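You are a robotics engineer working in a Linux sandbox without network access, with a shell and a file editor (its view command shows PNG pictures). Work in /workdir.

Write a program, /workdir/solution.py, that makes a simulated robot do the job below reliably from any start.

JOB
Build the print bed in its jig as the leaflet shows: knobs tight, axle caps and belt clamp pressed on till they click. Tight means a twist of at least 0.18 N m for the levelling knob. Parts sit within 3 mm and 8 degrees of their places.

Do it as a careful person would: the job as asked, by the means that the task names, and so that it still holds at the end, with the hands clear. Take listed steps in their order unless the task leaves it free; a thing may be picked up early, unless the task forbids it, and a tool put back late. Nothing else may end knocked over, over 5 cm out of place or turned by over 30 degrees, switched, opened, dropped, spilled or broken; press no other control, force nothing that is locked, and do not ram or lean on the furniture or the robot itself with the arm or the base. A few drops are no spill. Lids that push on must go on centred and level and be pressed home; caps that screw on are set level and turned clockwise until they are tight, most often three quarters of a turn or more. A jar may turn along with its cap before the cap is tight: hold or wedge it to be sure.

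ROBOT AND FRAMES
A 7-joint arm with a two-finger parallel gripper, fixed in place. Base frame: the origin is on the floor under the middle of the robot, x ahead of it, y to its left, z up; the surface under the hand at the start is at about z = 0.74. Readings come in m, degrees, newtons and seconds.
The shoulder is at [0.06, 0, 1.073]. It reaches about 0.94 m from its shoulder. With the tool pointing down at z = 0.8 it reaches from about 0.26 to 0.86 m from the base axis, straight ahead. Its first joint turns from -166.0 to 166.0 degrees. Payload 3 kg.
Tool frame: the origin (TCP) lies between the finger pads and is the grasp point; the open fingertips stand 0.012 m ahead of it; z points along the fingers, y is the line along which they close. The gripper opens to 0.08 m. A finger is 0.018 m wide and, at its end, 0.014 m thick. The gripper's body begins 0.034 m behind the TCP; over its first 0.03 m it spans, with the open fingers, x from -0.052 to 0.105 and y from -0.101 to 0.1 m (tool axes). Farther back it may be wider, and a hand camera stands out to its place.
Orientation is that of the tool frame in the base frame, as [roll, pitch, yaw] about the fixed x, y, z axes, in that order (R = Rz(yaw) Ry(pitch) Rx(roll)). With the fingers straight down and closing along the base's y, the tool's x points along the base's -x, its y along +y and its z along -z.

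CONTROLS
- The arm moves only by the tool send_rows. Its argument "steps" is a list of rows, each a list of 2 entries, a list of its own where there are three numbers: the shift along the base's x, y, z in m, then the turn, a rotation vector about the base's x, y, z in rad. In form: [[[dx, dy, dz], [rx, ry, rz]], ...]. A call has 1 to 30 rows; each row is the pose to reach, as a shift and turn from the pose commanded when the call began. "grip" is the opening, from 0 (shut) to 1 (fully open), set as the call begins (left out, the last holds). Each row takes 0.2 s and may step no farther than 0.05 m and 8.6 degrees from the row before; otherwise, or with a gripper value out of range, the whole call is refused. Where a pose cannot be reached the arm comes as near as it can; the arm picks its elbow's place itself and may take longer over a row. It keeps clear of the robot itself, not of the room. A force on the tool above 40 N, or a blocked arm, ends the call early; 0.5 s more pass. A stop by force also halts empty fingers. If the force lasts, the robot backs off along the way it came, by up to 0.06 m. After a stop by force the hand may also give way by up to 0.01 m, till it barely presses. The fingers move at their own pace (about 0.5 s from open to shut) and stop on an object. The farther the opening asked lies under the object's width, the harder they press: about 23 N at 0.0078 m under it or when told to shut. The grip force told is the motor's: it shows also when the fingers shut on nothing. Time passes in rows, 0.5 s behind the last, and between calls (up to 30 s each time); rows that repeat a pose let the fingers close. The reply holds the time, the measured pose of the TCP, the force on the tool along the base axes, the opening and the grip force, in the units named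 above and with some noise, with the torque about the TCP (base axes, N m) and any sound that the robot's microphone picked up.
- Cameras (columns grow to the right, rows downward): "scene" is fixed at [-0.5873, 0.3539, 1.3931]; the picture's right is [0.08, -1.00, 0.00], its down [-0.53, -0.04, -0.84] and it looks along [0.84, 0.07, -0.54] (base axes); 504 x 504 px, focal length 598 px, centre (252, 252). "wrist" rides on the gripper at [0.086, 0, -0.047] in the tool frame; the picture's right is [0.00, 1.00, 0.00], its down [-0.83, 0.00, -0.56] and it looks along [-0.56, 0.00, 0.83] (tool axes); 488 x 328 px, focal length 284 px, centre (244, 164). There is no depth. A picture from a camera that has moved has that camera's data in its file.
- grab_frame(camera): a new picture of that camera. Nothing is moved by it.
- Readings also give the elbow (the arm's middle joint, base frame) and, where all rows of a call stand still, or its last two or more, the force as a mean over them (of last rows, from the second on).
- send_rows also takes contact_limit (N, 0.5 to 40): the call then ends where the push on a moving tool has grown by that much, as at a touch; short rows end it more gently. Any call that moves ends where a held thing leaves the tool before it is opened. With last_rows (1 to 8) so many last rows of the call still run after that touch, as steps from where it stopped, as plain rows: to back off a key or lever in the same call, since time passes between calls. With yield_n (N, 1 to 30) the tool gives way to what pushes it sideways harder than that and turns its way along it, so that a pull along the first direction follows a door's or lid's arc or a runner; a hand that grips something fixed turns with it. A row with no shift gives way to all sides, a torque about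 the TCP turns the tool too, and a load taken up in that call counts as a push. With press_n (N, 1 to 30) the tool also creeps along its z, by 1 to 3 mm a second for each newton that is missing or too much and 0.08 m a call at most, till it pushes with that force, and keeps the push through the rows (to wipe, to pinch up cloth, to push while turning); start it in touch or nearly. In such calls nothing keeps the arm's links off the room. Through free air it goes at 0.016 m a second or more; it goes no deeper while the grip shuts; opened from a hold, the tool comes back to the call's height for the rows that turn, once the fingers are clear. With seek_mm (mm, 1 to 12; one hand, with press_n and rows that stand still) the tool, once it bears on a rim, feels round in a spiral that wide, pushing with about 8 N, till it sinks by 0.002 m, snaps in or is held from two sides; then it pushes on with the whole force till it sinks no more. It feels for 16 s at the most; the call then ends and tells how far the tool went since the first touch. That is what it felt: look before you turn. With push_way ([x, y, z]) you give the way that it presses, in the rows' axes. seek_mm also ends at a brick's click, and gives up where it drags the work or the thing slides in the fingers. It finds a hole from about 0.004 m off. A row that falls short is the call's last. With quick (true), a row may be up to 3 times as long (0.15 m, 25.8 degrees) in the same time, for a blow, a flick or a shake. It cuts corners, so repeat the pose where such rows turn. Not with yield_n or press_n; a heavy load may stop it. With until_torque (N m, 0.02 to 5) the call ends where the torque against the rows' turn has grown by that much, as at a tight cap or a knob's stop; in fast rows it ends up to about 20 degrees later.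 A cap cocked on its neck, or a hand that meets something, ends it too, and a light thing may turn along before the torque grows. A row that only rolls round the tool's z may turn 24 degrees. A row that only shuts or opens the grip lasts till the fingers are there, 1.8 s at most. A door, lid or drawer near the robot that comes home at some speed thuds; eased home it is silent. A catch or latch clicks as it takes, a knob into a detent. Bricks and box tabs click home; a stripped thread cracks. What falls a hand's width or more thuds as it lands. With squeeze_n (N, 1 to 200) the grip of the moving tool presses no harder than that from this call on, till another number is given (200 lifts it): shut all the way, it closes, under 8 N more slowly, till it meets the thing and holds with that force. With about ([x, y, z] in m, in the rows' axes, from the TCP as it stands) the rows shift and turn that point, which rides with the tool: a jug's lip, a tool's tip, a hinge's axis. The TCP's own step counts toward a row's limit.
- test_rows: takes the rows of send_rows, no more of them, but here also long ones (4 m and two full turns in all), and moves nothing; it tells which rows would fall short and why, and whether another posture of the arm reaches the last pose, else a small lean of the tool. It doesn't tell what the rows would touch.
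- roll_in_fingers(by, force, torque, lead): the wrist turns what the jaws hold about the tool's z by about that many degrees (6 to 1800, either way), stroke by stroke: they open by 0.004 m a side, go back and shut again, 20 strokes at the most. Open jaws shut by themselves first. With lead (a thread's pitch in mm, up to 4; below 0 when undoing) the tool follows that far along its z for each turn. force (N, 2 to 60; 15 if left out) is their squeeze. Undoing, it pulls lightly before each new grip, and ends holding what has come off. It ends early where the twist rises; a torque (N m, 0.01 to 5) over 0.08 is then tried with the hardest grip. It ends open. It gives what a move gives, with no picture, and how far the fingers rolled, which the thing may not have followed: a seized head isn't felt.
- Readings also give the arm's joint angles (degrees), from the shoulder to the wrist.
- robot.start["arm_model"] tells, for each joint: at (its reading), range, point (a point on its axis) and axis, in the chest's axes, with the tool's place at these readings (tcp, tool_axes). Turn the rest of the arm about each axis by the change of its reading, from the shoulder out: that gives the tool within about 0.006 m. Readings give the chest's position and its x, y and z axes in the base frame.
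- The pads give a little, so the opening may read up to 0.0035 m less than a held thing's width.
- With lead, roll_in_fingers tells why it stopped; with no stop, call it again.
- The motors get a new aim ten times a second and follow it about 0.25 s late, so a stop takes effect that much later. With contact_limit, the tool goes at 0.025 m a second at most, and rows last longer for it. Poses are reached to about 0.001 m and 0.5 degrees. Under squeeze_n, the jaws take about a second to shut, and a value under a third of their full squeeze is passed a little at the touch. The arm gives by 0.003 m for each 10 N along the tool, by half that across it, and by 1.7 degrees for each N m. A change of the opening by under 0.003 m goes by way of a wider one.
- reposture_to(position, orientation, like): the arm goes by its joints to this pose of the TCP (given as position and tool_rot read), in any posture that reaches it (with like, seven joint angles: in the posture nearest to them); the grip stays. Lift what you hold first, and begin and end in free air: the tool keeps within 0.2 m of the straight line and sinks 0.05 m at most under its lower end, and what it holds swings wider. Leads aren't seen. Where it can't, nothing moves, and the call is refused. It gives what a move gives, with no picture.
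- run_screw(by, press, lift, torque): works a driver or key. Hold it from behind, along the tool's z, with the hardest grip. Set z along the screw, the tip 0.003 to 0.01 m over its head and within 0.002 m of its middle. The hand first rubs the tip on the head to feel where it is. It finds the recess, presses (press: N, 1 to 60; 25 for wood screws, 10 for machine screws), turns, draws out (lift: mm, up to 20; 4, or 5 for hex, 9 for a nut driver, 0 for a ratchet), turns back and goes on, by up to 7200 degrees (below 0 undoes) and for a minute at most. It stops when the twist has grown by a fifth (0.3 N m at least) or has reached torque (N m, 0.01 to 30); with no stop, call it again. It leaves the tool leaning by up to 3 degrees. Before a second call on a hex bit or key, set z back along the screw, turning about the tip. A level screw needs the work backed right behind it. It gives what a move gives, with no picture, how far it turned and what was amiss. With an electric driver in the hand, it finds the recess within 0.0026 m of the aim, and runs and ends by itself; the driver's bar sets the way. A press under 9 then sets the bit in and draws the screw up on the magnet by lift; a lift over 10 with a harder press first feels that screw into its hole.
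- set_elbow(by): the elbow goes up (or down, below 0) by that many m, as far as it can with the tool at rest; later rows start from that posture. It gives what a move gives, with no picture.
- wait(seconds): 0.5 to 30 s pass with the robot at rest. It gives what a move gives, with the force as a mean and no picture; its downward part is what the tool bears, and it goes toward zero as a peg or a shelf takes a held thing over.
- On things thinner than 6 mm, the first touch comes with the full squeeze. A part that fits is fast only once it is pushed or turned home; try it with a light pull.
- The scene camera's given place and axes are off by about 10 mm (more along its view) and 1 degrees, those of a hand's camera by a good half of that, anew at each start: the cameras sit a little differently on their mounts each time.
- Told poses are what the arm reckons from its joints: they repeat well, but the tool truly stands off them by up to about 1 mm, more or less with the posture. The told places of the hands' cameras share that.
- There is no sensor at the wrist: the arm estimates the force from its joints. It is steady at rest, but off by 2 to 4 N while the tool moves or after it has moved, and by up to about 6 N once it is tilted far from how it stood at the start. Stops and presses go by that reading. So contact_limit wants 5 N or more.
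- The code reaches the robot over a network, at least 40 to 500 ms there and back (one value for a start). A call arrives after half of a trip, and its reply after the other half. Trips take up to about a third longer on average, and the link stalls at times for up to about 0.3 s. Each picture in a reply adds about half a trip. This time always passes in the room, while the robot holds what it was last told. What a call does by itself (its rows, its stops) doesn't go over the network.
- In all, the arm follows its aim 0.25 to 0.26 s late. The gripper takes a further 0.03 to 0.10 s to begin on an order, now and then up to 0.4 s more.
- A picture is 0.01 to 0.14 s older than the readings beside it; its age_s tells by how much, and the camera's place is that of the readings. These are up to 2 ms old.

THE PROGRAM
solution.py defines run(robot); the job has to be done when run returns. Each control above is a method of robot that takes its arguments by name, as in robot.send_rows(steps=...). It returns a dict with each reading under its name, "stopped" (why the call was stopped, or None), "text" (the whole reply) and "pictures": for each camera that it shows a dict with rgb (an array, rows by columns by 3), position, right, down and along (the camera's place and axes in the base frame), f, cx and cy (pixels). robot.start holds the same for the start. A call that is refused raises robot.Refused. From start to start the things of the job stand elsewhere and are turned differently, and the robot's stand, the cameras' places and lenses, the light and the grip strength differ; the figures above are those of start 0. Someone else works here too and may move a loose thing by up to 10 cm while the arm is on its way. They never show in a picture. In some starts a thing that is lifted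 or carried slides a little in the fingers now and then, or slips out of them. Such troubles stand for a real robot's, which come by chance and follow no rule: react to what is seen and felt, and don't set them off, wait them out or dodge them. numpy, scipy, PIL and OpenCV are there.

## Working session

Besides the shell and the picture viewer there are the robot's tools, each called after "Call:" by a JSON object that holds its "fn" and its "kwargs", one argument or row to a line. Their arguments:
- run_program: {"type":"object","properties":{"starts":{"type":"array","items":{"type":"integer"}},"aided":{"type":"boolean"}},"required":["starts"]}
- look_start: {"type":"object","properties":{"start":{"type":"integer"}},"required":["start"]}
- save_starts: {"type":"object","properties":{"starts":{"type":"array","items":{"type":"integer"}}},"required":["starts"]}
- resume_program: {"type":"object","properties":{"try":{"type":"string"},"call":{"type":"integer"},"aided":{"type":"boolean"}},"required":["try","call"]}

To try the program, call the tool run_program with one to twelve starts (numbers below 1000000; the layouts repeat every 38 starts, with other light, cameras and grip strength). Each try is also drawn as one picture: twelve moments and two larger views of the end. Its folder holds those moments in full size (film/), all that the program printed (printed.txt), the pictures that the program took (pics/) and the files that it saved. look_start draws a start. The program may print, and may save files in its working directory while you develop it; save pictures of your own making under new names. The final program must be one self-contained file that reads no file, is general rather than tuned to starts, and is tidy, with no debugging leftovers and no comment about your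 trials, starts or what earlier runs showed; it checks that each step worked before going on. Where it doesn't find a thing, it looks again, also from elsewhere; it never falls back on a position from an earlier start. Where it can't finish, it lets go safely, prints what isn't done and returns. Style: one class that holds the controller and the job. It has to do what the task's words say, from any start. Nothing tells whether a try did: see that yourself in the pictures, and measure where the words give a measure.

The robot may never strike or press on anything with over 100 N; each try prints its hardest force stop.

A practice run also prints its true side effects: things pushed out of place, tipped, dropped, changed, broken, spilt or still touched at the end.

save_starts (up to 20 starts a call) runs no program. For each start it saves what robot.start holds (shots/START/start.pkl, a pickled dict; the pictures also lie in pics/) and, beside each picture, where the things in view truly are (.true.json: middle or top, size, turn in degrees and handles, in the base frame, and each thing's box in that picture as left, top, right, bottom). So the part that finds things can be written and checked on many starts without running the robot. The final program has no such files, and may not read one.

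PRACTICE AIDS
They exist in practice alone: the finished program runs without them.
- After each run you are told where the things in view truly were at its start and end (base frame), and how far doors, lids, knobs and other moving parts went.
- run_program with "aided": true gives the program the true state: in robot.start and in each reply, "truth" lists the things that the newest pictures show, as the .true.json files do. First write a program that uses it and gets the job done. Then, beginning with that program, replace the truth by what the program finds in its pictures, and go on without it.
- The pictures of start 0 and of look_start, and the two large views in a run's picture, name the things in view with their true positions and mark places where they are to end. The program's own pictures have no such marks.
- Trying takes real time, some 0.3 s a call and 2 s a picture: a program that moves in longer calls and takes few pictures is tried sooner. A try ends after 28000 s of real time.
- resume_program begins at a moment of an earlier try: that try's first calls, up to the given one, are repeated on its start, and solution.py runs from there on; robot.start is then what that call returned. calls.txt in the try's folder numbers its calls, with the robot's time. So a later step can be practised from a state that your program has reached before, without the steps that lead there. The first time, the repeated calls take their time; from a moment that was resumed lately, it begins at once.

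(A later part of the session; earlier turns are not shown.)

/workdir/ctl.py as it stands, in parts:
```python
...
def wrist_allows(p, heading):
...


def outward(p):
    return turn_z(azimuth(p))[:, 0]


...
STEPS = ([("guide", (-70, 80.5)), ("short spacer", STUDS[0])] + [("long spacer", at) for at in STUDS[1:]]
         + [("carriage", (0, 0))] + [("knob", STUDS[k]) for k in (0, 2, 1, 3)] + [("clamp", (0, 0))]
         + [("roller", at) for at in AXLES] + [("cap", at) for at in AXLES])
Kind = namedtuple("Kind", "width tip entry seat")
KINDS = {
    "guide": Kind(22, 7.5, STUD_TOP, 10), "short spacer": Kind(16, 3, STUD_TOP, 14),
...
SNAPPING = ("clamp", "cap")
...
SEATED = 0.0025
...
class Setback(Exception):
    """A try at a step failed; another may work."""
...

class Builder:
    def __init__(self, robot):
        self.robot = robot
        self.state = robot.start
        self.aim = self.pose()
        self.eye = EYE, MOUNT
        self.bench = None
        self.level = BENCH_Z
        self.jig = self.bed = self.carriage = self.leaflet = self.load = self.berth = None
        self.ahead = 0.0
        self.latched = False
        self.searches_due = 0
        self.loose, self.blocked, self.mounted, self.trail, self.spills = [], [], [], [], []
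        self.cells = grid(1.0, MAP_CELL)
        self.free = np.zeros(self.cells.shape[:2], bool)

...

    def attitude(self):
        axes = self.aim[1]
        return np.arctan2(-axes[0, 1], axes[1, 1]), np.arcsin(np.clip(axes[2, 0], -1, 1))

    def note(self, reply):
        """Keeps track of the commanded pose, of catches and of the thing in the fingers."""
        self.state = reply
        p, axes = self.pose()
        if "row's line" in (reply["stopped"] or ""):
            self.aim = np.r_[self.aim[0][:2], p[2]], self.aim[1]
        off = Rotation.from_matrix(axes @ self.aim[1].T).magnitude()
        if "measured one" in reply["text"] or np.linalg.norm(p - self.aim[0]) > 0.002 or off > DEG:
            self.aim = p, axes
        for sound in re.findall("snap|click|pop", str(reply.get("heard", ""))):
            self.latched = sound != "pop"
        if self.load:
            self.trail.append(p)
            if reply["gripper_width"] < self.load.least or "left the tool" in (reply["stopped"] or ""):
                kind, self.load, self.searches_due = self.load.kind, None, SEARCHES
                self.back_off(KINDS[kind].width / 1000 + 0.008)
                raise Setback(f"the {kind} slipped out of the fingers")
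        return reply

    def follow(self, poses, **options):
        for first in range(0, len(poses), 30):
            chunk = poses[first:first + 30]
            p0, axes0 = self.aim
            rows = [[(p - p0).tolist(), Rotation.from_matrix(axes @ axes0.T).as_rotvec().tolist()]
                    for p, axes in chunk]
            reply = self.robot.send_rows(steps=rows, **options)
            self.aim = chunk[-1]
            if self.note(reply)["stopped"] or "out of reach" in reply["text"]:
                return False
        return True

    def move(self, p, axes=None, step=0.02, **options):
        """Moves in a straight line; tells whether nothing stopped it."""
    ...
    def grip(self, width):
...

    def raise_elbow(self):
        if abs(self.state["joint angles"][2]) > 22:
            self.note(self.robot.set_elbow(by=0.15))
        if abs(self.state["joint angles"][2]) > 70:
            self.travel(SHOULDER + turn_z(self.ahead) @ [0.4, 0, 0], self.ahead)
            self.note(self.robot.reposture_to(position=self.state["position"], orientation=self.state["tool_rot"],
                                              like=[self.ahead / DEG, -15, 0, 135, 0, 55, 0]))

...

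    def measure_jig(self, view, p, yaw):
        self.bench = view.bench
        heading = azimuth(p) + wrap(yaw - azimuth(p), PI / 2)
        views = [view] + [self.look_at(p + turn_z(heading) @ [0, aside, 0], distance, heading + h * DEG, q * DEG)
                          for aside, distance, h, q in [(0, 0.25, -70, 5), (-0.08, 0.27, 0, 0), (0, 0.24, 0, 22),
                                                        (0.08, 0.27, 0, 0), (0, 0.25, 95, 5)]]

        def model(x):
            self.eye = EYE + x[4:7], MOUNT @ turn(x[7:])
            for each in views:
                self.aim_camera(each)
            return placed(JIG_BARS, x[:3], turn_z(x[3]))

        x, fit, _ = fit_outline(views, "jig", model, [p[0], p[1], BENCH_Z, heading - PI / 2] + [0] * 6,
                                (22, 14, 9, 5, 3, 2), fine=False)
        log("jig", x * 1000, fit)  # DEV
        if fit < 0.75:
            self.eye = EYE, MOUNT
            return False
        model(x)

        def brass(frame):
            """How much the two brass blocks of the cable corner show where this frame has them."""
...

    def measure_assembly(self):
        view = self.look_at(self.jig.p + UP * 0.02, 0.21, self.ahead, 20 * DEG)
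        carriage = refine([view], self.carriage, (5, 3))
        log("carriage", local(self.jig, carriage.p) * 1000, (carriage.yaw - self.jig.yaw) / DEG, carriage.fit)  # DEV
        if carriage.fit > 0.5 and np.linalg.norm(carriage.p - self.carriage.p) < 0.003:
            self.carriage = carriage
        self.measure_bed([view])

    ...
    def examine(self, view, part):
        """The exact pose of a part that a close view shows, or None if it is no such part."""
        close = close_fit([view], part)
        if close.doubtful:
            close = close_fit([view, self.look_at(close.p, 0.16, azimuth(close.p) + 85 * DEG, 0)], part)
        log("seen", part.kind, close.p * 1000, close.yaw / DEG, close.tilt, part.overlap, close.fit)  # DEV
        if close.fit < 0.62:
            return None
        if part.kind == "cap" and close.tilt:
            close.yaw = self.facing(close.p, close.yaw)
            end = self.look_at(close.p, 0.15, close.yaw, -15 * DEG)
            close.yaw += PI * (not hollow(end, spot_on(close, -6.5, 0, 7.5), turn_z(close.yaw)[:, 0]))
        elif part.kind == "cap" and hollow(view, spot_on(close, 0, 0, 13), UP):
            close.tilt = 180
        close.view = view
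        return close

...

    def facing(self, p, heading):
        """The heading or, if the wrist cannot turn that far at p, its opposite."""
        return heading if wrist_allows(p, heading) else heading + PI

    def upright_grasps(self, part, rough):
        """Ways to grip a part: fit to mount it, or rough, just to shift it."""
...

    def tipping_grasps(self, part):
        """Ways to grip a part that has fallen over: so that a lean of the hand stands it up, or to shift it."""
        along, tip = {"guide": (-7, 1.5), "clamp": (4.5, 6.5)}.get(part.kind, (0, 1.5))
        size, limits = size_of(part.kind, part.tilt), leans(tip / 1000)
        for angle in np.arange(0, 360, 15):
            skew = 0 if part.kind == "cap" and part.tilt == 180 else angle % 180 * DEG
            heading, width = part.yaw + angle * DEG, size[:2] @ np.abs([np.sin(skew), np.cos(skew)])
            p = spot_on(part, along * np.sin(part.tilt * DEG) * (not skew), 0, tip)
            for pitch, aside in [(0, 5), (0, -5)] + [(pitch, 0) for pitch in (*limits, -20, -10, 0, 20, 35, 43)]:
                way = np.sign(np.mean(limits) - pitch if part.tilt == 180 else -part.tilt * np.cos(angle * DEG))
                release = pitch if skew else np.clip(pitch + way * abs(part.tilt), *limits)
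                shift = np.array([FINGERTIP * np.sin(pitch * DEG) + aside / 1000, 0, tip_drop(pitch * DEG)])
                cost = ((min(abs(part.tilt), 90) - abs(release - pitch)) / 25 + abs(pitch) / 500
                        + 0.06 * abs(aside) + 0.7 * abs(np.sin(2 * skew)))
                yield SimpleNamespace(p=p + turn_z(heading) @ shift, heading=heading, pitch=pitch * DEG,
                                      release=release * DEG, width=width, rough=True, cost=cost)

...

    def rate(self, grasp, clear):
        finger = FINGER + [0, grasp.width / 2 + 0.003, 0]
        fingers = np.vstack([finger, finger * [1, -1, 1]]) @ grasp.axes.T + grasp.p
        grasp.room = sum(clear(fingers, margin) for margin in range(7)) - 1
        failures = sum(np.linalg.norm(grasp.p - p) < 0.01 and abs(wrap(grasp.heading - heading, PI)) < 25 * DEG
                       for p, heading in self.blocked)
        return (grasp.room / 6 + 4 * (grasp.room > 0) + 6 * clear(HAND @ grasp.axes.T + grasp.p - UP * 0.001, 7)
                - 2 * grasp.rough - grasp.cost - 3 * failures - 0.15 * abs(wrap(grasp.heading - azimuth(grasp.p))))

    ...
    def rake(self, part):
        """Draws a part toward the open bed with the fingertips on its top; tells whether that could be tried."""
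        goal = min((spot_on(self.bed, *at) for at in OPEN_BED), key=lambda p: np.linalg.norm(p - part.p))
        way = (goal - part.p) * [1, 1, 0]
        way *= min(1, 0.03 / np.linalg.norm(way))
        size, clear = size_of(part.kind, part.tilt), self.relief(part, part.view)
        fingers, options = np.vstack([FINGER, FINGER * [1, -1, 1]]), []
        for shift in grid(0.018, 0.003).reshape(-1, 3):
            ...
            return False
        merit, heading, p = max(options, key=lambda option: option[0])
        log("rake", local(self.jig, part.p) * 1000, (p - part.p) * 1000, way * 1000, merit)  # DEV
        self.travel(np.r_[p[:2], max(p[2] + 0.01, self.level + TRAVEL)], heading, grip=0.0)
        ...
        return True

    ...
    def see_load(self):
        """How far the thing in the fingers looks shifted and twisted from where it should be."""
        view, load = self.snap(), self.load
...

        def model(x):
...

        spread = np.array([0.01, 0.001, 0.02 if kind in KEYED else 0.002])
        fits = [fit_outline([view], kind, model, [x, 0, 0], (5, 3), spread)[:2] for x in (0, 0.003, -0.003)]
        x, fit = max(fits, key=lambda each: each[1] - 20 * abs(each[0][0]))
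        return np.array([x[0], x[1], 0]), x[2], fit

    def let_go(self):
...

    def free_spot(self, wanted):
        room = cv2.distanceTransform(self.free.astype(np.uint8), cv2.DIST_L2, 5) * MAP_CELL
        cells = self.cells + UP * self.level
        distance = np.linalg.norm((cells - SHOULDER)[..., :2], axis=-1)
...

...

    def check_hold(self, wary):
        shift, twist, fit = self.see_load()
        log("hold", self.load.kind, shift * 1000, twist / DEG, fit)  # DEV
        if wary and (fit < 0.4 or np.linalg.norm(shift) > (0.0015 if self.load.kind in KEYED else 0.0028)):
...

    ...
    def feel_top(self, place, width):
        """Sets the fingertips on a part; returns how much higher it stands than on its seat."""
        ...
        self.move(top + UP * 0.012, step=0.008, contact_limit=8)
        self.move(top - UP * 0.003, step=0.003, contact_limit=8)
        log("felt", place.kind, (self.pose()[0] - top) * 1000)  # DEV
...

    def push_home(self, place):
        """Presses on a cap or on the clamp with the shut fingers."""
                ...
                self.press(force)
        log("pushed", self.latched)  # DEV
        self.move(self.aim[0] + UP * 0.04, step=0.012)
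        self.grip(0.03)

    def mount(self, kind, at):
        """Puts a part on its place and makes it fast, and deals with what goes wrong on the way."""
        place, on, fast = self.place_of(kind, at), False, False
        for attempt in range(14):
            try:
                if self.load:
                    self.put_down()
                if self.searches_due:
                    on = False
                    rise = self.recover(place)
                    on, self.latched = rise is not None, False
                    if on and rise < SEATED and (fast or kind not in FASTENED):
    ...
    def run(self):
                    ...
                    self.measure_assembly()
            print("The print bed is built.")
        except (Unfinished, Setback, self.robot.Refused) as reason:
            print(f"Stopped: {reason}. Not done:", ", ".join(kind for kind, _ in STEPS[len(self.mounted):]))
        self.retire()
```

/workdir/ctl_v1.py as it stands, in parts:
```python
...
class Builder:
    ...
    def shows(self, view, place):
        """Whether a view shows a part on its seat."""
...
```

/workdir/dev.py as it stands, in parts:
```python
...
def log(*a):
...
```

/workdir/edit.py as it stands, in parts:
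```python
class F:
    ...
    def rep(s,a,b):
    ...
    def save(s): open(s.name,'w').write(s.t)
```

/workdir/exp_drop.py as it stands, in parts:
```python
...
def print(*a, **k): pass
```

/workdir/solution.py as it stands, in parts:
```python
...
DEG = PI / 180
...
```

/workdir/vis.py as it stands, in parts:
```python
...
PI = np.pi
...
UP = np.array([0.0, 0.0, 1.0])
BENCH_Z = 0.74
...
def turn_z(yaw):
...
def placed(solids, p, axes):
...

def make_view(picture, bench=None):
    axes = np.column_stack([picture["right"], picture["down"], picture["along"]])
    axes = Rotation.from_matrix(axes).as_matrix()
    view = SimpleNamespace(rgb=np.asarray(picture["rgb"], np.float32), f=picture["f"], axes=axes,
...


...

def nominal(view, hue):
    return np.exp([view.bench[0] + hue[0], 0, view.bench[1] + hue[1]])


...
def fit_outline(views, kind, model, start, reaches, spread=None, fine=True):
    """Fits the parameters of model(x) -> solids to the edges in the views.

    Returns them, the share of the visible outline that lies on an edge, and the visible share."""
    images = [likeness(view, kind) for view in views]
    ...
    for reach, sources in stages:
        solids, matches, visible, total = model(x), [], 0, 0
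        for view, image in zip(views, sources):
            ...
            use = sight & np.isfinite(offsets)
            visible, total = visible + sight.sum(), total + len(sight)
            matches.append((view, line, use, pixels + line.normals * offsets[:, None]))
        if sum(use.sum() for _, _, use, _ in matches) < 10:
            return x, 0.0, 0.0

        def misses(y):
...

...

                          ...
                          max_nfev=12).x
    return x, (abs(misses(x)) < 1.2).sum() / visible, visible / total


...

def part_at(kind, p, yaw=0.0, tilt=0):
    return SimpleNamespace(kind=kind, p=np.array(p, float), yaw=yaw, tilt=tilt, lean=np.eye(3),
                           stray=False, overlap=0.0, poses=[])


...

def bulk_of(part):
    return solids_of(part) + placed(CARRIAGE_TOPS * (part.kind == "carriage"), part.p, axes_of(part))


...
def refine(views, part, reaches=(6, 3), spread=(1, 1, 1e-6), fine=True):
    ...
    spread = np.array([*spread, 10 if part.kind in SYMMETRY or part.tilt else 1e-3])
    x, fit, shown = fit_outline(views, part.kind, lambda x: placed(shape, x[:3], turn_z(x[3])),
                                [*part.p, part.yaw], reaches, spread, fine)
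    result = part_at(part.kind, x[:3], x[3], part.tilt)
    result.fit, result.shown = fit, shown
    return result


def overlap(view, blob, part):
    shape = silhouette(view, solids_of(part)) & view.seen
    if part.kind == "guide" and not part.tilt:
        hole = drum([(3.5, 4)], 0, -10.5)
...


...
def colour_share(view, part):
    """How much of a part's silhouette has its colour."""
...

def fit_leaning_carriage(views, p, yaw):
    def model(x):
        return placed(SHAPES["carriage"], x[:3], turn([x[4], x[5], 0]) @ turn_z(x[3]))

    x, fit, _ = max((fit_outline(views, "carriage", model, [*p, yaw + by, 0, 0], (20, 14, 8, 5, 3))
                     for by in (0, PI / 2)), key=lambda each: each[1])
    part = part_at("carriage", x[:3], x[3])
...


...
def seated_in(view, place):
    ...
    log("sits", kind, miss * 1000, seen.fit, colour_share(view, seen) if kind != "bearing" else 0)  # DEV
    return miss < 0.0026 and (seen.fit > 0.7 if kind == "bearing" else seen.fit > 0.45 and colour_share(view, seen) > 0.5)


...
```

```bash
cd /workdir && grep -n "felt clamp" -B16 -A8 runs/026_start22/log.txt | sed -e 's/stops so far: 1, the hardest at 40 N//' | cut -c1-300; grep -l "^pushed" runs/0[12]*/log.txt | wc -l; grep -h "^pushed\|^felt c" runs/0[12]*/log.txt
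```

```text
538-  #451 t820 send_r {'steps': (7, [0.0, -0.0, -31.9]), 'contact_limit': 10} -> [0.6396, -0.0108, 0.7634] F[2.0, -0.2, 0.6] Tz0.04 w0.0277 J[-14, 37, 12, 118, -16, 26, -75] 
539-  #452 t821 send_r {'steps': (2, [0.0, 0.0, 0.0]), 'grip': 0.0} -> [0.6395, -0.0108, 0.763] F[1.3, -1.1, 1.4] Tz0.13 w0.0172 J[-14, 37, 12, 118, -16, 26, -75] 
540-  #453 t828 send_r {'steps': (28, [-217.2, 419.1, 56.0])} -> [0.4225, 0.4082, 0.819] F[0.2, 1.4, -0.2] Tz0.04 w0.0172 J[34, 25, 14, 128, -12, 28, 13] 
541-  #454 picture 51
542-hold clamp [0.09 0.57 0.  ] -1.201 0.759
543-  #455 t829 send_r {'steps': (2, [0.2, -0.0, -7.0]), 'contact_limit': 8} -> [0.4227, 0.408, 0.8125] F[1.1, 0.4, 1.2] Tz0.0 w0.0172 J[34, 26, 13, 128, -12, 28, 13] 
544-  #456 t830 send_r {'steps': (6, [0.0, 0.0, -17.0]), 'contact_limit': 8} -> [0.4234, 0.4086, 0.7978] F[0.6, 2.4, 6.2] Tz-0.01 w0.0172 J[35, 28, 12, 127, -13, 26, 14] heard: snap 
545-lowered clamp [ 0.49  0.48 -0.2 ]
546-  #457 t832 send_r {'steps': (4, [0.0, 0.0, 0.0]), 'press_n': 16} -> [0.4235, 0.4086, 0.7977] F[-3.5, -1.3, 17.3] Tz0.07 w0.0172 J[35, 28, 12, 127, -14, 26, 14] 
547-inserted clamp [ 0.59  0.48 -0.3 ] True
548-  #458 t834 send_r {'steps': (2, [0.0, 0.0, 0.0]), 'grip': 0.32} -> [0.4236, 0.4087, 0.7987] F[-0.2, -1.1, 0.6] Tz0.0 w0.0252 J[35, 28, 12, 127, -13, 26, 14] heard: pop 
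549-  #459 t836 send_r {'steps': (5, [0.1, 0.1, 51.0])} -> [0.4226, 0.4077, 0.8408] F[0.4, -0.3, -1.6] Tz0.0 w0.0252 J[33, 22, 15, 128, -11, 31, 12] 
550-  #460 t837 send_r {'steps': (6, [0.8, 0.8, -5.8])} -> [0.4239, 0.4086, 0.8355] F[1.2, -1.9, -0.7] Tz0.05 w0.0252 J[33, 23, 14, 128, -11, 30, 12] 
551-  #461 t839 send_r {'steps': (2, [0.0, 0.0, 0.0]), 'grip': 0.0} -> [0.424, 0.4086, 0.8355] F[1.4, -1.4, -1.1] Tz0.02 w0.0 J[33, 23, 14, 128, -11, 30, 12] 
552-  #462 t840 send_r {'steps': (2, [-0.2, -0.0, -15.5]), 'contact_limit': 8} -> [0.423, 0.4085, 0.8197] F[1.0, 0.8, 1.3] Tz0.0 w0.0 J[34, 25, 14, 128, -12, 28, 13] 
553-  #463 t842 send_r {'steps': (6, [0.0, 0.0, -15.0]), 'contact_limit': 8} -> [0.4236, 0.4092, 0.8083] F[-0.1, -0.1, 1.6] Tz0.04 w0.0 J[34, 27, 13, 127, -13, 27, 14] heard: snap  stopped in row 6: the force on the tool changed by as much as was asked; the commanded pose now lies on the row's line,
554:felt clamp [0.16 0.66 0.56]
555-pushed True
556-  #464 t843 send_r {'steps': (4, [0.0, 0.0, 40.0])} -> [0.4238, 0.4092, 0.848] F[0.9, 0.1, 0.4] Tz0.01 w0.0 J[33, 21, 15, 128, -10, 32, 12] 
557-  #465 t844 send_r {'steps': (2, [0.0, 0.0, 0.0]), 'grip': 0.38} -> [0.4237, 0.4092, 0.8481] F[1.1, 0.9, -0.3] Tz0.03 w0.03 J[33, 21, 15, 128, -10, 32, 12] 
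558-  #466 picture 52
559-sits clamp 0.728 1.0 0.991
560-  #467 t848 send_r {'steps': (10, [-71.0, -150.0, -23.3]), 'grip': 1.0} -> [0.3524, 0.259, 0.8253] F[2.4, 0.2, 1.1] Tz0.06 w0.0798 J[25, 6, 15, 158, -7, 16, 4] 
561-  #468 picture 53
562-seen roller [351.59 262.82 740.04] -0.0 0 0.921 0.985
2
felt clamp [0.6 0.2 0.1]
pushed True
felt cap [-0.02 -0.03  2.  ]
pushed True
felt clamp [0.16 0.66 0.56]
pushed True
```

```bash
cd /workdir && grep -c "heard: .*pop" runs/0[12]*/log.txt | grep -v ":0"; grep -h "heard:" runs/02[1-6]*/log.txt | sed -e 's/.*heard: //' | cut -c1-30 | sed -e 's/ stop.*//' | sort | uniq -c; grep -h "heard: .*pop" -B1 -A1 runs/0[12]*/log.txt | cut -c1-200
```

```text
runs/010_start0/log.txt:2
runs/017_start33/log.txt:2
runs/026_start22/log.txt:1
      1 pop
    102 snap
push 22 [-0.19  0.56 48.4 ] [-7.4, -7.6, 24.9]
  #86 send_r {'steps': (3, [0.0, 0.0, -5.4]), 'contact_limit': 30} -> [0.3607, 0.3669, 0.8021] F[-1.5, 1.0, -0.5] w0.0143 heard: pop stops so far: 2, the hardest at 44 N stopped in row 3: the force on
push 30 [-0.19  1.06 46.9 ] [-1.5, 1.0, -0.5]
--
push 22 [-0.07  0.8  48.4 ] [-6.7, -4.4, 25.1]
  #108 send_r {'steps': (3, [0.0, 0.0, -5.4]), 'contact_limit': 30} -> [0.3954, 0.4, 0.802] F[-1.0, -0.7, 7.1] w0.0141 heard: pop stops so far: 3, the hardest at 44 N stopped in row 3: the force on th
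push 30 [ 0.73  1.2  46.9 ] [-1.0, -0.7, 7.1]
--
inserted clamp [ 0.12  0.01 -0.  ] True
  #418 t1090 send_r {'steps': (2, [0.0, 0.0, 0.0]), 'grip': 0.32} -> [0.5381, 0.0903, 0.7982] F[0.2, 0.1, -1.7] Tz0.03 w0.0252 J[19, 21, -8, 139, 8, 20, 5] heard: pop
  #419 t1092 send_r {'steps': (5, [0.0, 0.0, 49.9])} -> [0.5378, 0.0902, 0.8412] F[0.0, 0.5, -0.7] Tz-0.08 w0.0252 J[21, 14, -9, 140, 5, 26, 7]
--
  #762 t1967 send_r {'steps': (17, [-31.8, -32.0, -154.2]), 'grip': np.float64(0.27)} -> [0.5668, 0.0759, 0.8181] F[-2.0, 0.0, -0.5] Tz0.06 w0.0223 J[10, 21, -1, 135, 1, 24, 82]
  #763 t1969 send_r {'steps': (7, [-0.0, -0.2, -32.1]), 'contact_limit': 10} -> [0.567, 0.0762, 0.7993] F[-2.4, 0.3, 1.6] Tz0.02 w0.0224 J[8, 24, 0, 134, 0, 22, 83] heard: pop stopped in row 7: the fo
  #764 t1971 send_r {'steps': (4, [0.0, 0.0, 38.5])} -> [0.5665, 0.0753, 0.8373] F[-1.1, -0.2, -0.8] Tz-0.05 w0.0223 J[8, 18, 0, 135, 0, 27, 83]
--
inserted clamp [ 0.59  0.48 -0.3 ] True
  #458 t834 send_r {'steps': (2, [0.0, 0.0, 0.0]), 'grip': 0.32} -> [0.4236, 0.4087, 0.7987] F[-0.2, -1.1, 0.6] Tz0.0 w0.0252 J[35, 28, 12, 127, -13, 26, 14] heard: pop stops so far: 1, the hardest at
  #459 t836 send_r {'steps': (5, [0.1, 0.1, 51.0])} -> [0.4226, 0.4077, 0.8408] F[0.4, -0.3, -1.6] Tz0.0 w0.0252 J[33, 22, 15, 128, -11, 31, 12] stops so far: 1, the hardest at 40 N
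```

```bash
cd /workdir && grep -h "^felt knob" runs/02[1-6]*/log.txt | tr -d '[]' | awk '{print $5}' | sort -n | awk '{a[NR]=$1} END{print NR, a[1], a[int(NR*0.05)], a[int(NR/2)], a[int(NR*0.95)], a[NR]}'; grep -n "felt cap" -B10 -A4 runs/0[12]*/log.txt | cut -c1-220; cat edit.py
```

```text
84 -1.28 -1.08 -0.28 0.51 1.01
runs/017_start33/log.txt-1033-  #776 t2010 send_r {'steps': (26, [-2.1, 38.3, 0.1]), 'grip': 1.0} -> [0.5332, 0.1092, 0.9665] F[-1.7, -0.6, -0.8] Tz0.06 w0.08 J[-12, -1, 23, 136, 10, 48, 63]
runs/017_start33/log.txt-1034-  #777 picture 211
runs/017_start33/log.txt-1035-  #778 t2015 send_r {'steps': (15, [65.0, -1.6, 5.3]), 'grip': 1.0} -> [0.5981, 0.1074, 0.9722] F[-2.3, -1.2, -0.2] Tz0.05 w0.08 J[-12, 27, 28, 97, -10, 89, 8]
runs/017_start33/log.txt-1036-  #779 picture 212
runs/017_start33/log.txt-1037-stray 0.977 [513.77  54.18 797.5 ]
runs/017_start33/log.txt-1038-found cap [513.82  54.13 789.9 ] -0.0 0 0.853
runs/017_start33/log.txt-1039-  #780 t2019 send_r {'steps': (10, [-84.3, -53.2, -136.6])} -> [0.5137, 0.054, 0.8361] F[-2.5, -1.1, -0.8] Tz0.14 w0.08 J[-18, 13, 23, 145, -13, 23, 16]
runs/017_start33/log.txt-1040-  #781 t2021 send_r {'steps': (2, [0.0, 0.0, 0.0]), 'grip': 0.0} -> [0.5137, 0.054, 0.8361] F[-2.1, -1.3, -1.0] Tz0.15 w0.0 J[-18, 13, 23, 145, -13, 23, 16]
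runs/017_start33/log.txt-1041-  #782 t2022 send_r {'steps': (2, [0.1, 0.1, -9.2]), 'contact_limit': 8} -> [0.5139, 0.0538, 0.8261] F[-1.0, 0.1, -0.3] Tz0.06 w0.0 J[-17, 15, 22, 145, -14, 22, 17]
runs/017_start33/log.txt-1042-  #783 t2025 send_r {'steps': (6, [0.0, 0.0, -15.0]), 'contact_limit': 8} -> [0.5139, 0.0543, 0.8165] F[-2.2, -1.2, 1.5] Tz0.01 w0.0 J[-16, 16, 20, 145, -16, 21, 18] heard: snap stopped in r
runs/017_start33/log.txt:1043:felt cap [-0.02 -0.03  2.  ]
runs/017_start33/log.txt-1044-pushed True
runs/017_start33/log.txt-1045-  #784 t2027 send_r {'steps': (4, [0.0, 0.0, 40.0])} -> [0.5134, 0.054, 0.856] F[-2.1, -0.9, -1.1] Tz0.04 w0.0 J[-19, 9, 24, 146, -9, 26, 13]
runs/017_start33/log.txt-1046-  #785 t2028 send_r {'steps': (2, [0.0, 0.0, 0.0]), 'grip': 0.38} -> [0.5135, 0.0543, 0.8559] F[-1.7, -1.2, -1.0] Tz0.06 w0.03 J[-19, 9, 24, 146, -9, 26, 13]
runs/017_start33/log.txt-1047-  #786 picture 213
class F:
    def __init__(s, name): s.name=name; s.t=open(name).read()
    def rep(s,a,b):
        assert s.t.count(a)>=1,a
        s.t=s.t.replace(a,b,1); return s
    def between(s,a,b,new):
        i=s.t.index(a); j=s.t.index(b,i) if b else len(s.t)
        s.t=s.t[:i]+new+s.t[j:]; return s
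    def save(s): open(s.name,'w').write(s.t)
```

```bash
cd /workdir && cp vis.py vis_v3.py && cp ctl.py ctl_v3.py && python3 - <<'EOF'
from edit import F
v=F('vis.py')
v.rep('''    Returns them, the share of the visible outline that lies on an edge, and the visible share."""''','''    Returns them, and the share of the visible outline that lies on an edge."""''')
v.rep("solids, matches, visible, total = model(x), [], 0, 0","solids, matches, visible = model(x), [], 0")
v.rep("            visible, total = visible + sight.sum(), total + len(sight)\n","            visible += sight.sum()\n")
v.rep("            return x, 0.0, 0.0\n","            return x, 0.0\n")
v.rep("(abs(misses(x)) < 1.2).sum() / visible, visible / total","(abs(misses(x)) < 1.2).sum() / visible")
v.rep('''    x, fit, shown = fit_outline(views, part.kind, lambda x: placed(shape, x[:3], turn_z(x[3])),
                                [*part.p, part.yaw], reaches, spread, fine)''','''    x, fit = fit_outline(views, part.kind, lambda x: placed(shape, x[:3], turn_z(x[3])),
                         [*part.p, part.yaw], reaches, spread, fine)''')
v.rep("    result.fit, result.shown = fit, shown\n","    result.fit = fit\n")
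v.rep('''    x, fit, _ = max((fit_outline(views, "carriage", model, [*p, yaw + by, 0, 0], (20, 14, 8, 5, 3))
                     for by in (0, PI / 2)), key=lambda each: each[1])''','''    x, fit = max((fit_outline(views, "carriage", model, [*p, yaw + by, 0, 0], (20, 14, 8, 5, 3))
                  for by in (0, PI / 2)), key=lambda each: each[1])''')
v.rep('''    return miss < 0.0026 and (seen.fit > 0.7 if kind == "bearing" else seen.fit > 0.45 and colour_share(view, seen) > 0.5)
''','''    shows = seen.fit > 0.7 if kind == "bearing" else seen.fit > 0.45 and colour_share(view, seen) > 0.5
    return shows and miss < 0.0026
''')
v.rep('''def make_view(picture, bench=None):
''','''def make_view(picture, bench=None):
    """A picture with its camera, its hues against that of the bench, and the pixels that show bare bench."""
''')
v.rep('''def nominal(view, hue):
''','''def nominal(view, hue):
    """The colour that a hue has in the light of a view."""
''')
v.rep('''def overlap(view, blob, part):
''','''def overlap(view, blob, part):
    """How well a part's silhouette covers a blob, from 0 to 1."""
''')
v.rep('''def fit_leaning_carriage(views, p, yaw):
''','''def fit_leaning_carriage(views, p, yaw):
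    """The pose of a carriage that may lie askew on other things, or None."""
''')
v.rep('''def part_at(kind, p, yaw=0.0, tilt=0):
''','''def part_at(kind, p, yaw=0.0, tilt=0):
    """A part whose lowest face or edge is centred on p."""
''')
v.rep('''def bulk_of(part):
''','''def bulk_of(part):
    """The solids of a part, with the boss and axles of the carriage."""
''')
v.save()
c=F('ctl.py')
c.rep('''        x, fit, _ = fit_outline(views, "jig", model, [p[0], p[1], BENCH_Z, heading - PI / 2] + [0] * 6,
                                (22, 14, 9, 5, 3, 2), fine=False)''','''        x, fit = fit_outline(views, "jig", model, [p[0], p[1], BENCH_Z, heading - PI / 2] + [0] * 6,
                             (22, 14, 9, 5, 3, 2), fine=False)''')
c.rep("(5, 3), spread)[:2] for x in","(5, 3), spread) for x in")
c.rep("        merit, heading, p = max(options, key=lambda option: option[0])\n","        _, heading, p = max(options, key=lambda option: option[0])\n")
c.rep("way * 1000, merit)  # DEV","way * 1000)  # DEV")
c.rep("        self.searches_due = 0\n        self.loose,","        self.catches = self.searches_due = 0\n        self.loose,")
c.rep('''            self.latched = sound != "pop"
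''','''            self.latched = sound != "pop"
            self.catches += 1 if self.latched else -1
''')
c.rep('''        log("pushed", self.latched)  # DEV
        self.move(self.aim[0] + UP * 0.04, step=0.012)
        self.grip(0.03)
''','''        log("pushed", self.latched)  # DEV
        home = self.latched or self.feel_top(place, 0.0) < SEATED
        self.move(self.aim[0] + UP * 0.04, step=0.012)
        self.grip(0.03)
        if not home:
            raise Setback(f"the {place.kind} did not click home")

    def secure_catches(self):
        """Presses on the clamp and the caps once more, if a catch was heard to come undone on the way."""
        snapping = [place for place in self.mounted if place.kind in SNAPPING]
        for place in snapping:
            if self.catches < len(snapping):
                self.latched = False
                self.push_home(place)
''')
c.rep("self.move(top - UP * 0.003, step=0.003, contact_limit=8)","self.move(top - UP * 0.003, step=0.002, contact_limit=8)")
c.rep('''            print("The print bed is built.")
        except (Unfinished, Setback, self.robot.Refused) as reason:
            print(f"Stopped: {reason}. Not done:", ", ".join(kind for kind, _ in STEPS[len(self.mounted):]))
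''','''            self.secure_catches()
            print("The print bed is built.")
        except Exception as reason:
            log(__import__("traceback").format_exc())  # DEV
            left = [kind for kind, _ in STEPS[len(self.mounted):]] or ["the check of the catches"]
            print(f"Stopped: {reason}. Not done: {', '.join(left)}.")
''')
c.rep('''Kind = namedtuple("Kind", "width tip entry seat")
''','''# For each kind: the width to grip, the height of the fingertips on it, and the heights of its underside
# where it starts onto its stud, axle or slot and where it is seated.
Kind = namedtuple("Kind", "width tip entry seat")
''')
c.rep('''class Builder:
''','''class Builder:
    """Moves the arm, keeps a map of the bench, and mounts the parts one by one."""

''')
c.rep('''    def attitude(self):
''','''    def attitude(self):
        """The commanded heading and pitch."""
''')
c.rep('''    def follow(self, poses, **options):
''','''    def follow(self, poses, **options):
        """Goes through poses; tells whether nothing stopped it."""
''')
c.rep('''    def raise_elbow(self):
''','''    def raise_elbow(self):
        """Brings the elbow back up when it has drifted to a side."""
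''')
c.rep('''    def measure_jig(self, view, p, yaw):
''','''    def measure_jig(self, view, p, yaw):
        """Fits the jig and the camera's mount to six views, and finds the cable corner; tells whether they fit."""
''')
c.rep('''    def measure_assembly(self):
''','''    def measure_assembly(self):
        """Measures anew how the bed and the carriage lie, as they may shift within their play."""
''')
c.rep('''    def rate(self, grasp, clear):
''','''    def rate(self, grasp, clear):
        """The merit of a grasp; notes the room, in mm, that it leaves round the fingers."""
''')
c.rep('''    def free_spot(self, wanted):
''','''    def free_spot(self, wanted):
        """A near place within easy reach that has, if it can be, the wanted room round it."""
''')
c.rep('''    def check_hold(self, wary):
''','''    def check_hold(self, wary):
        """Looks whether the load still sits in the fingers as it was taken."""
''')
c.save()
EOF
cat > build.sh <<'EOF'
#!/bin/bash
# clean build
(cat vis.py ctl.py | grep -v '# DEV$'; printf '\n\ndef run(robot):\n    Builder(robot).run()\n') > final.py
python3 - <<'PY'
import ast,re,collections,builtins
src=open('final.py').read(); t=ast.parse(src)
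names=collections.Counter(re.findall(r'[A-Za-z_]\w*',src))
print('once:',[n.name for n in ast.walk(t) if isinstance(n,(ast.FunctionDef,ast.ClassDef)) and names[n.name]<2],
      [x.id for n in t.body if isinstance(n,ast.Assign) for x in ast.walk(n) if isinstance(x,ast.Name) and isinstance(x.ctx,ast.Store) and names[x.id]<2],
      [a.asname or a.name for n in t.body if isinstance(n,(ast.Import,ast.ImportFrom)) for a in n.names if names[a.asname or a.name]<2])
for f in ast.walk(t):
    if isinstance(f,ast.FunctionDef):
        st={x.id for x in ast.walk(f) if isinstance(x,ast.Name) and isinstance(x.ctx,ast.Store)}|{a.arg for a in f.args.args}
        ld={x.id for x in ast.walk(f) if isinstance(x,ast.Name) and isinstance(x.ctx,ast.Load)}
        if st-ld-{'_'}: print('unused in',f.name,st-ld-{'_'})
sa={x.attr for x in ast.walk(t) if isinstance(x,ast.Attribute) and isinstance(x.ctx,ast.Store)}|{k.arg for x in ast.walk(t) if isinstance(x,ast.Call) and getattr(x.func,'id','')=='SimpleNamespace' for k in x.keywords}
la={x.attr for x in ast.walk(t) if isinstance(x,ast.Attribute) and isinstance(x.ctx,ast.Load)}
print('attrs unused',sa-la)
allst={x.id for x in ast.walk(t) if isinstance(x,ast.Name) and isinstance(x.ctx,ast.Store)}|{a.arg for x in ast.walk(t) if isinstance(x,ast.arguments) for a in x.args+[y for y in (x.vararg,x.kwarg) if y]}|{n.name for n in ast.walk(t) if isinstance(n,(ast.FunctionDef,ast.ClassDef,ast.ExceptHandler))}|{a.asname or a.name for n in t.body if isinstance(n,(ast.Import,ast.ImportFrom)) for a in n.names}|set(dir(builtins))
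print('undefined',{x.id for x in ast.walk(t) if isinstance(x,ast.Name)}-allst)
print('lines',len(src.splitlines()),'longest',max(map(len,src.splitlines())))
PY
EOF
chmod +x build.sh && ./build.sh; grep -n "fit_outline(" final.py | cut -c1-150; tail -42 final.py
```

```text
once: ['__init__'] [] []
unused in facing {'self'}
unused in tipping_grasps {'self'}
unused in check_hold {'twist'}
attrs unused set()
undefined set()
lines 1509 longest 118
271:def fit_outline(views, kind, model, start, reaches, spread=None, fine=True):
403:    x, fit = fit_outline(views, part.kind, lambda x: placed(shape, x[:3], turn_z(x[3])),
467:    x, fit = max((fit_outline(views, "carriage", model, [*p, yaw + by, 0, 0], (20, 14, 8, 5, 3))
873:        x, fit = fit_outline(views, "jig", model, [p[0], p[1], BENCH_Z, heading - PI / 2] + [0] * 6,
1208:        fits = [fit_outline([view], kind, model, [x, 0, 0], (5, 3), spread) for x in (0, 0.003, -0.003)]
                    break
                raise Setback(f"the {kind} does not show on its seat")
            except (Setback, self.robot.Refused) as setback:
                if on:
                    self.searches_due = SEARCHES
                print(f"Trying again: {setback}.")
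        else:
            raise Unfinished(f"the {kind} could not be mounted")
        self.mounted.append(place)

    def retire(self):
        """Sets down whatever is still held, and takes the hand clear of the work."""
        with suppress(Setback, self.robot.Refused):
            if self.load:
                self.put_down()
        with suppress(Setback, self.robot.Refused):
            if self.load:
                self.move(np.r_[self.aim[0][:2], self.level], step=0.005, contact_limit=7)
                self.let_go()
            self.travel(SHOULDER + turn_z(self.ahead) @ [0.4, 0, -0.05], self.ahead)

    def run(self):
        try:
            self.find_jig()
            self.find_leaflet()
            self.survey(list(KINDS))
            for kind, at in STEPS:
                self.mount(kind, at)
                if kind == "carriage":
                    self.carriage = self.mounted[-1]
                if kind in ("carriage", "knob"):
                    self.measure_assembly()
            self.secure_catches()
            print("The print bed is built.")
        except Exception as reason:
            left = [kind for kind, _ in STEPS[len(self.mounted):]] or ["the check of the catches"]
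            print(f"Stopped: {reason}. Not done: {', '.join(left)}.")
        self.retire()


def run(robot):
    Builder(robot).run()
```

```bash
cd /workdir && python3 - <<'EOF'
from edit import F
c=F('ctl.py')
c.rep('''    def facing(self, p, heading):
        """The heading or, if the wrist cannot turn that far at p, its opposite."""
        return heading if wrist_allows(p, heading) else heading + PI

''','')
c.t=c.t.replace("self.facing(","facing(")
c.rep('''def outward(p):
''','''def facing(p, heading):
    """The heading or, if the wrist cannot turn that far at p, its opposite."""
    return heading if wrist_allows(p, heading) else heading + PI


def outward(p):
''')
c.rep("    def tipping_grasps(self, part):","    @staticmethod\n    def tipping_grasps(part):")
c.rep('''"""How far the thing in the fingers looks shifted and twisted from where it should be."""''','''"""How far the thing in the fingers looks shifted from where it should be, and how well it shows."""''')
c.rep("        return np.array([x[0], x[1], 0]), x[2], fit\n","        return x[:2], fit\n")
c.rep("        shift, twist, fit = self.see_load()\n","        shift, fit = self.see_load()\n")
c.rep("shift * 1000, twist / DEG, fit)  # DEV","shift * 1000, fit)  # DEV")
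c.save()
EOF
grep -n "see_load" ctl.py; ./build.sh && cp final.py solution.py && python3 -c "import solution"
```

```text
642:    def see_load(self):
768:        shift, fit = self.see_load()
once: ['__init__'] [] []
attrs unused set()
undefined set()
lines 1511 longest 118
```

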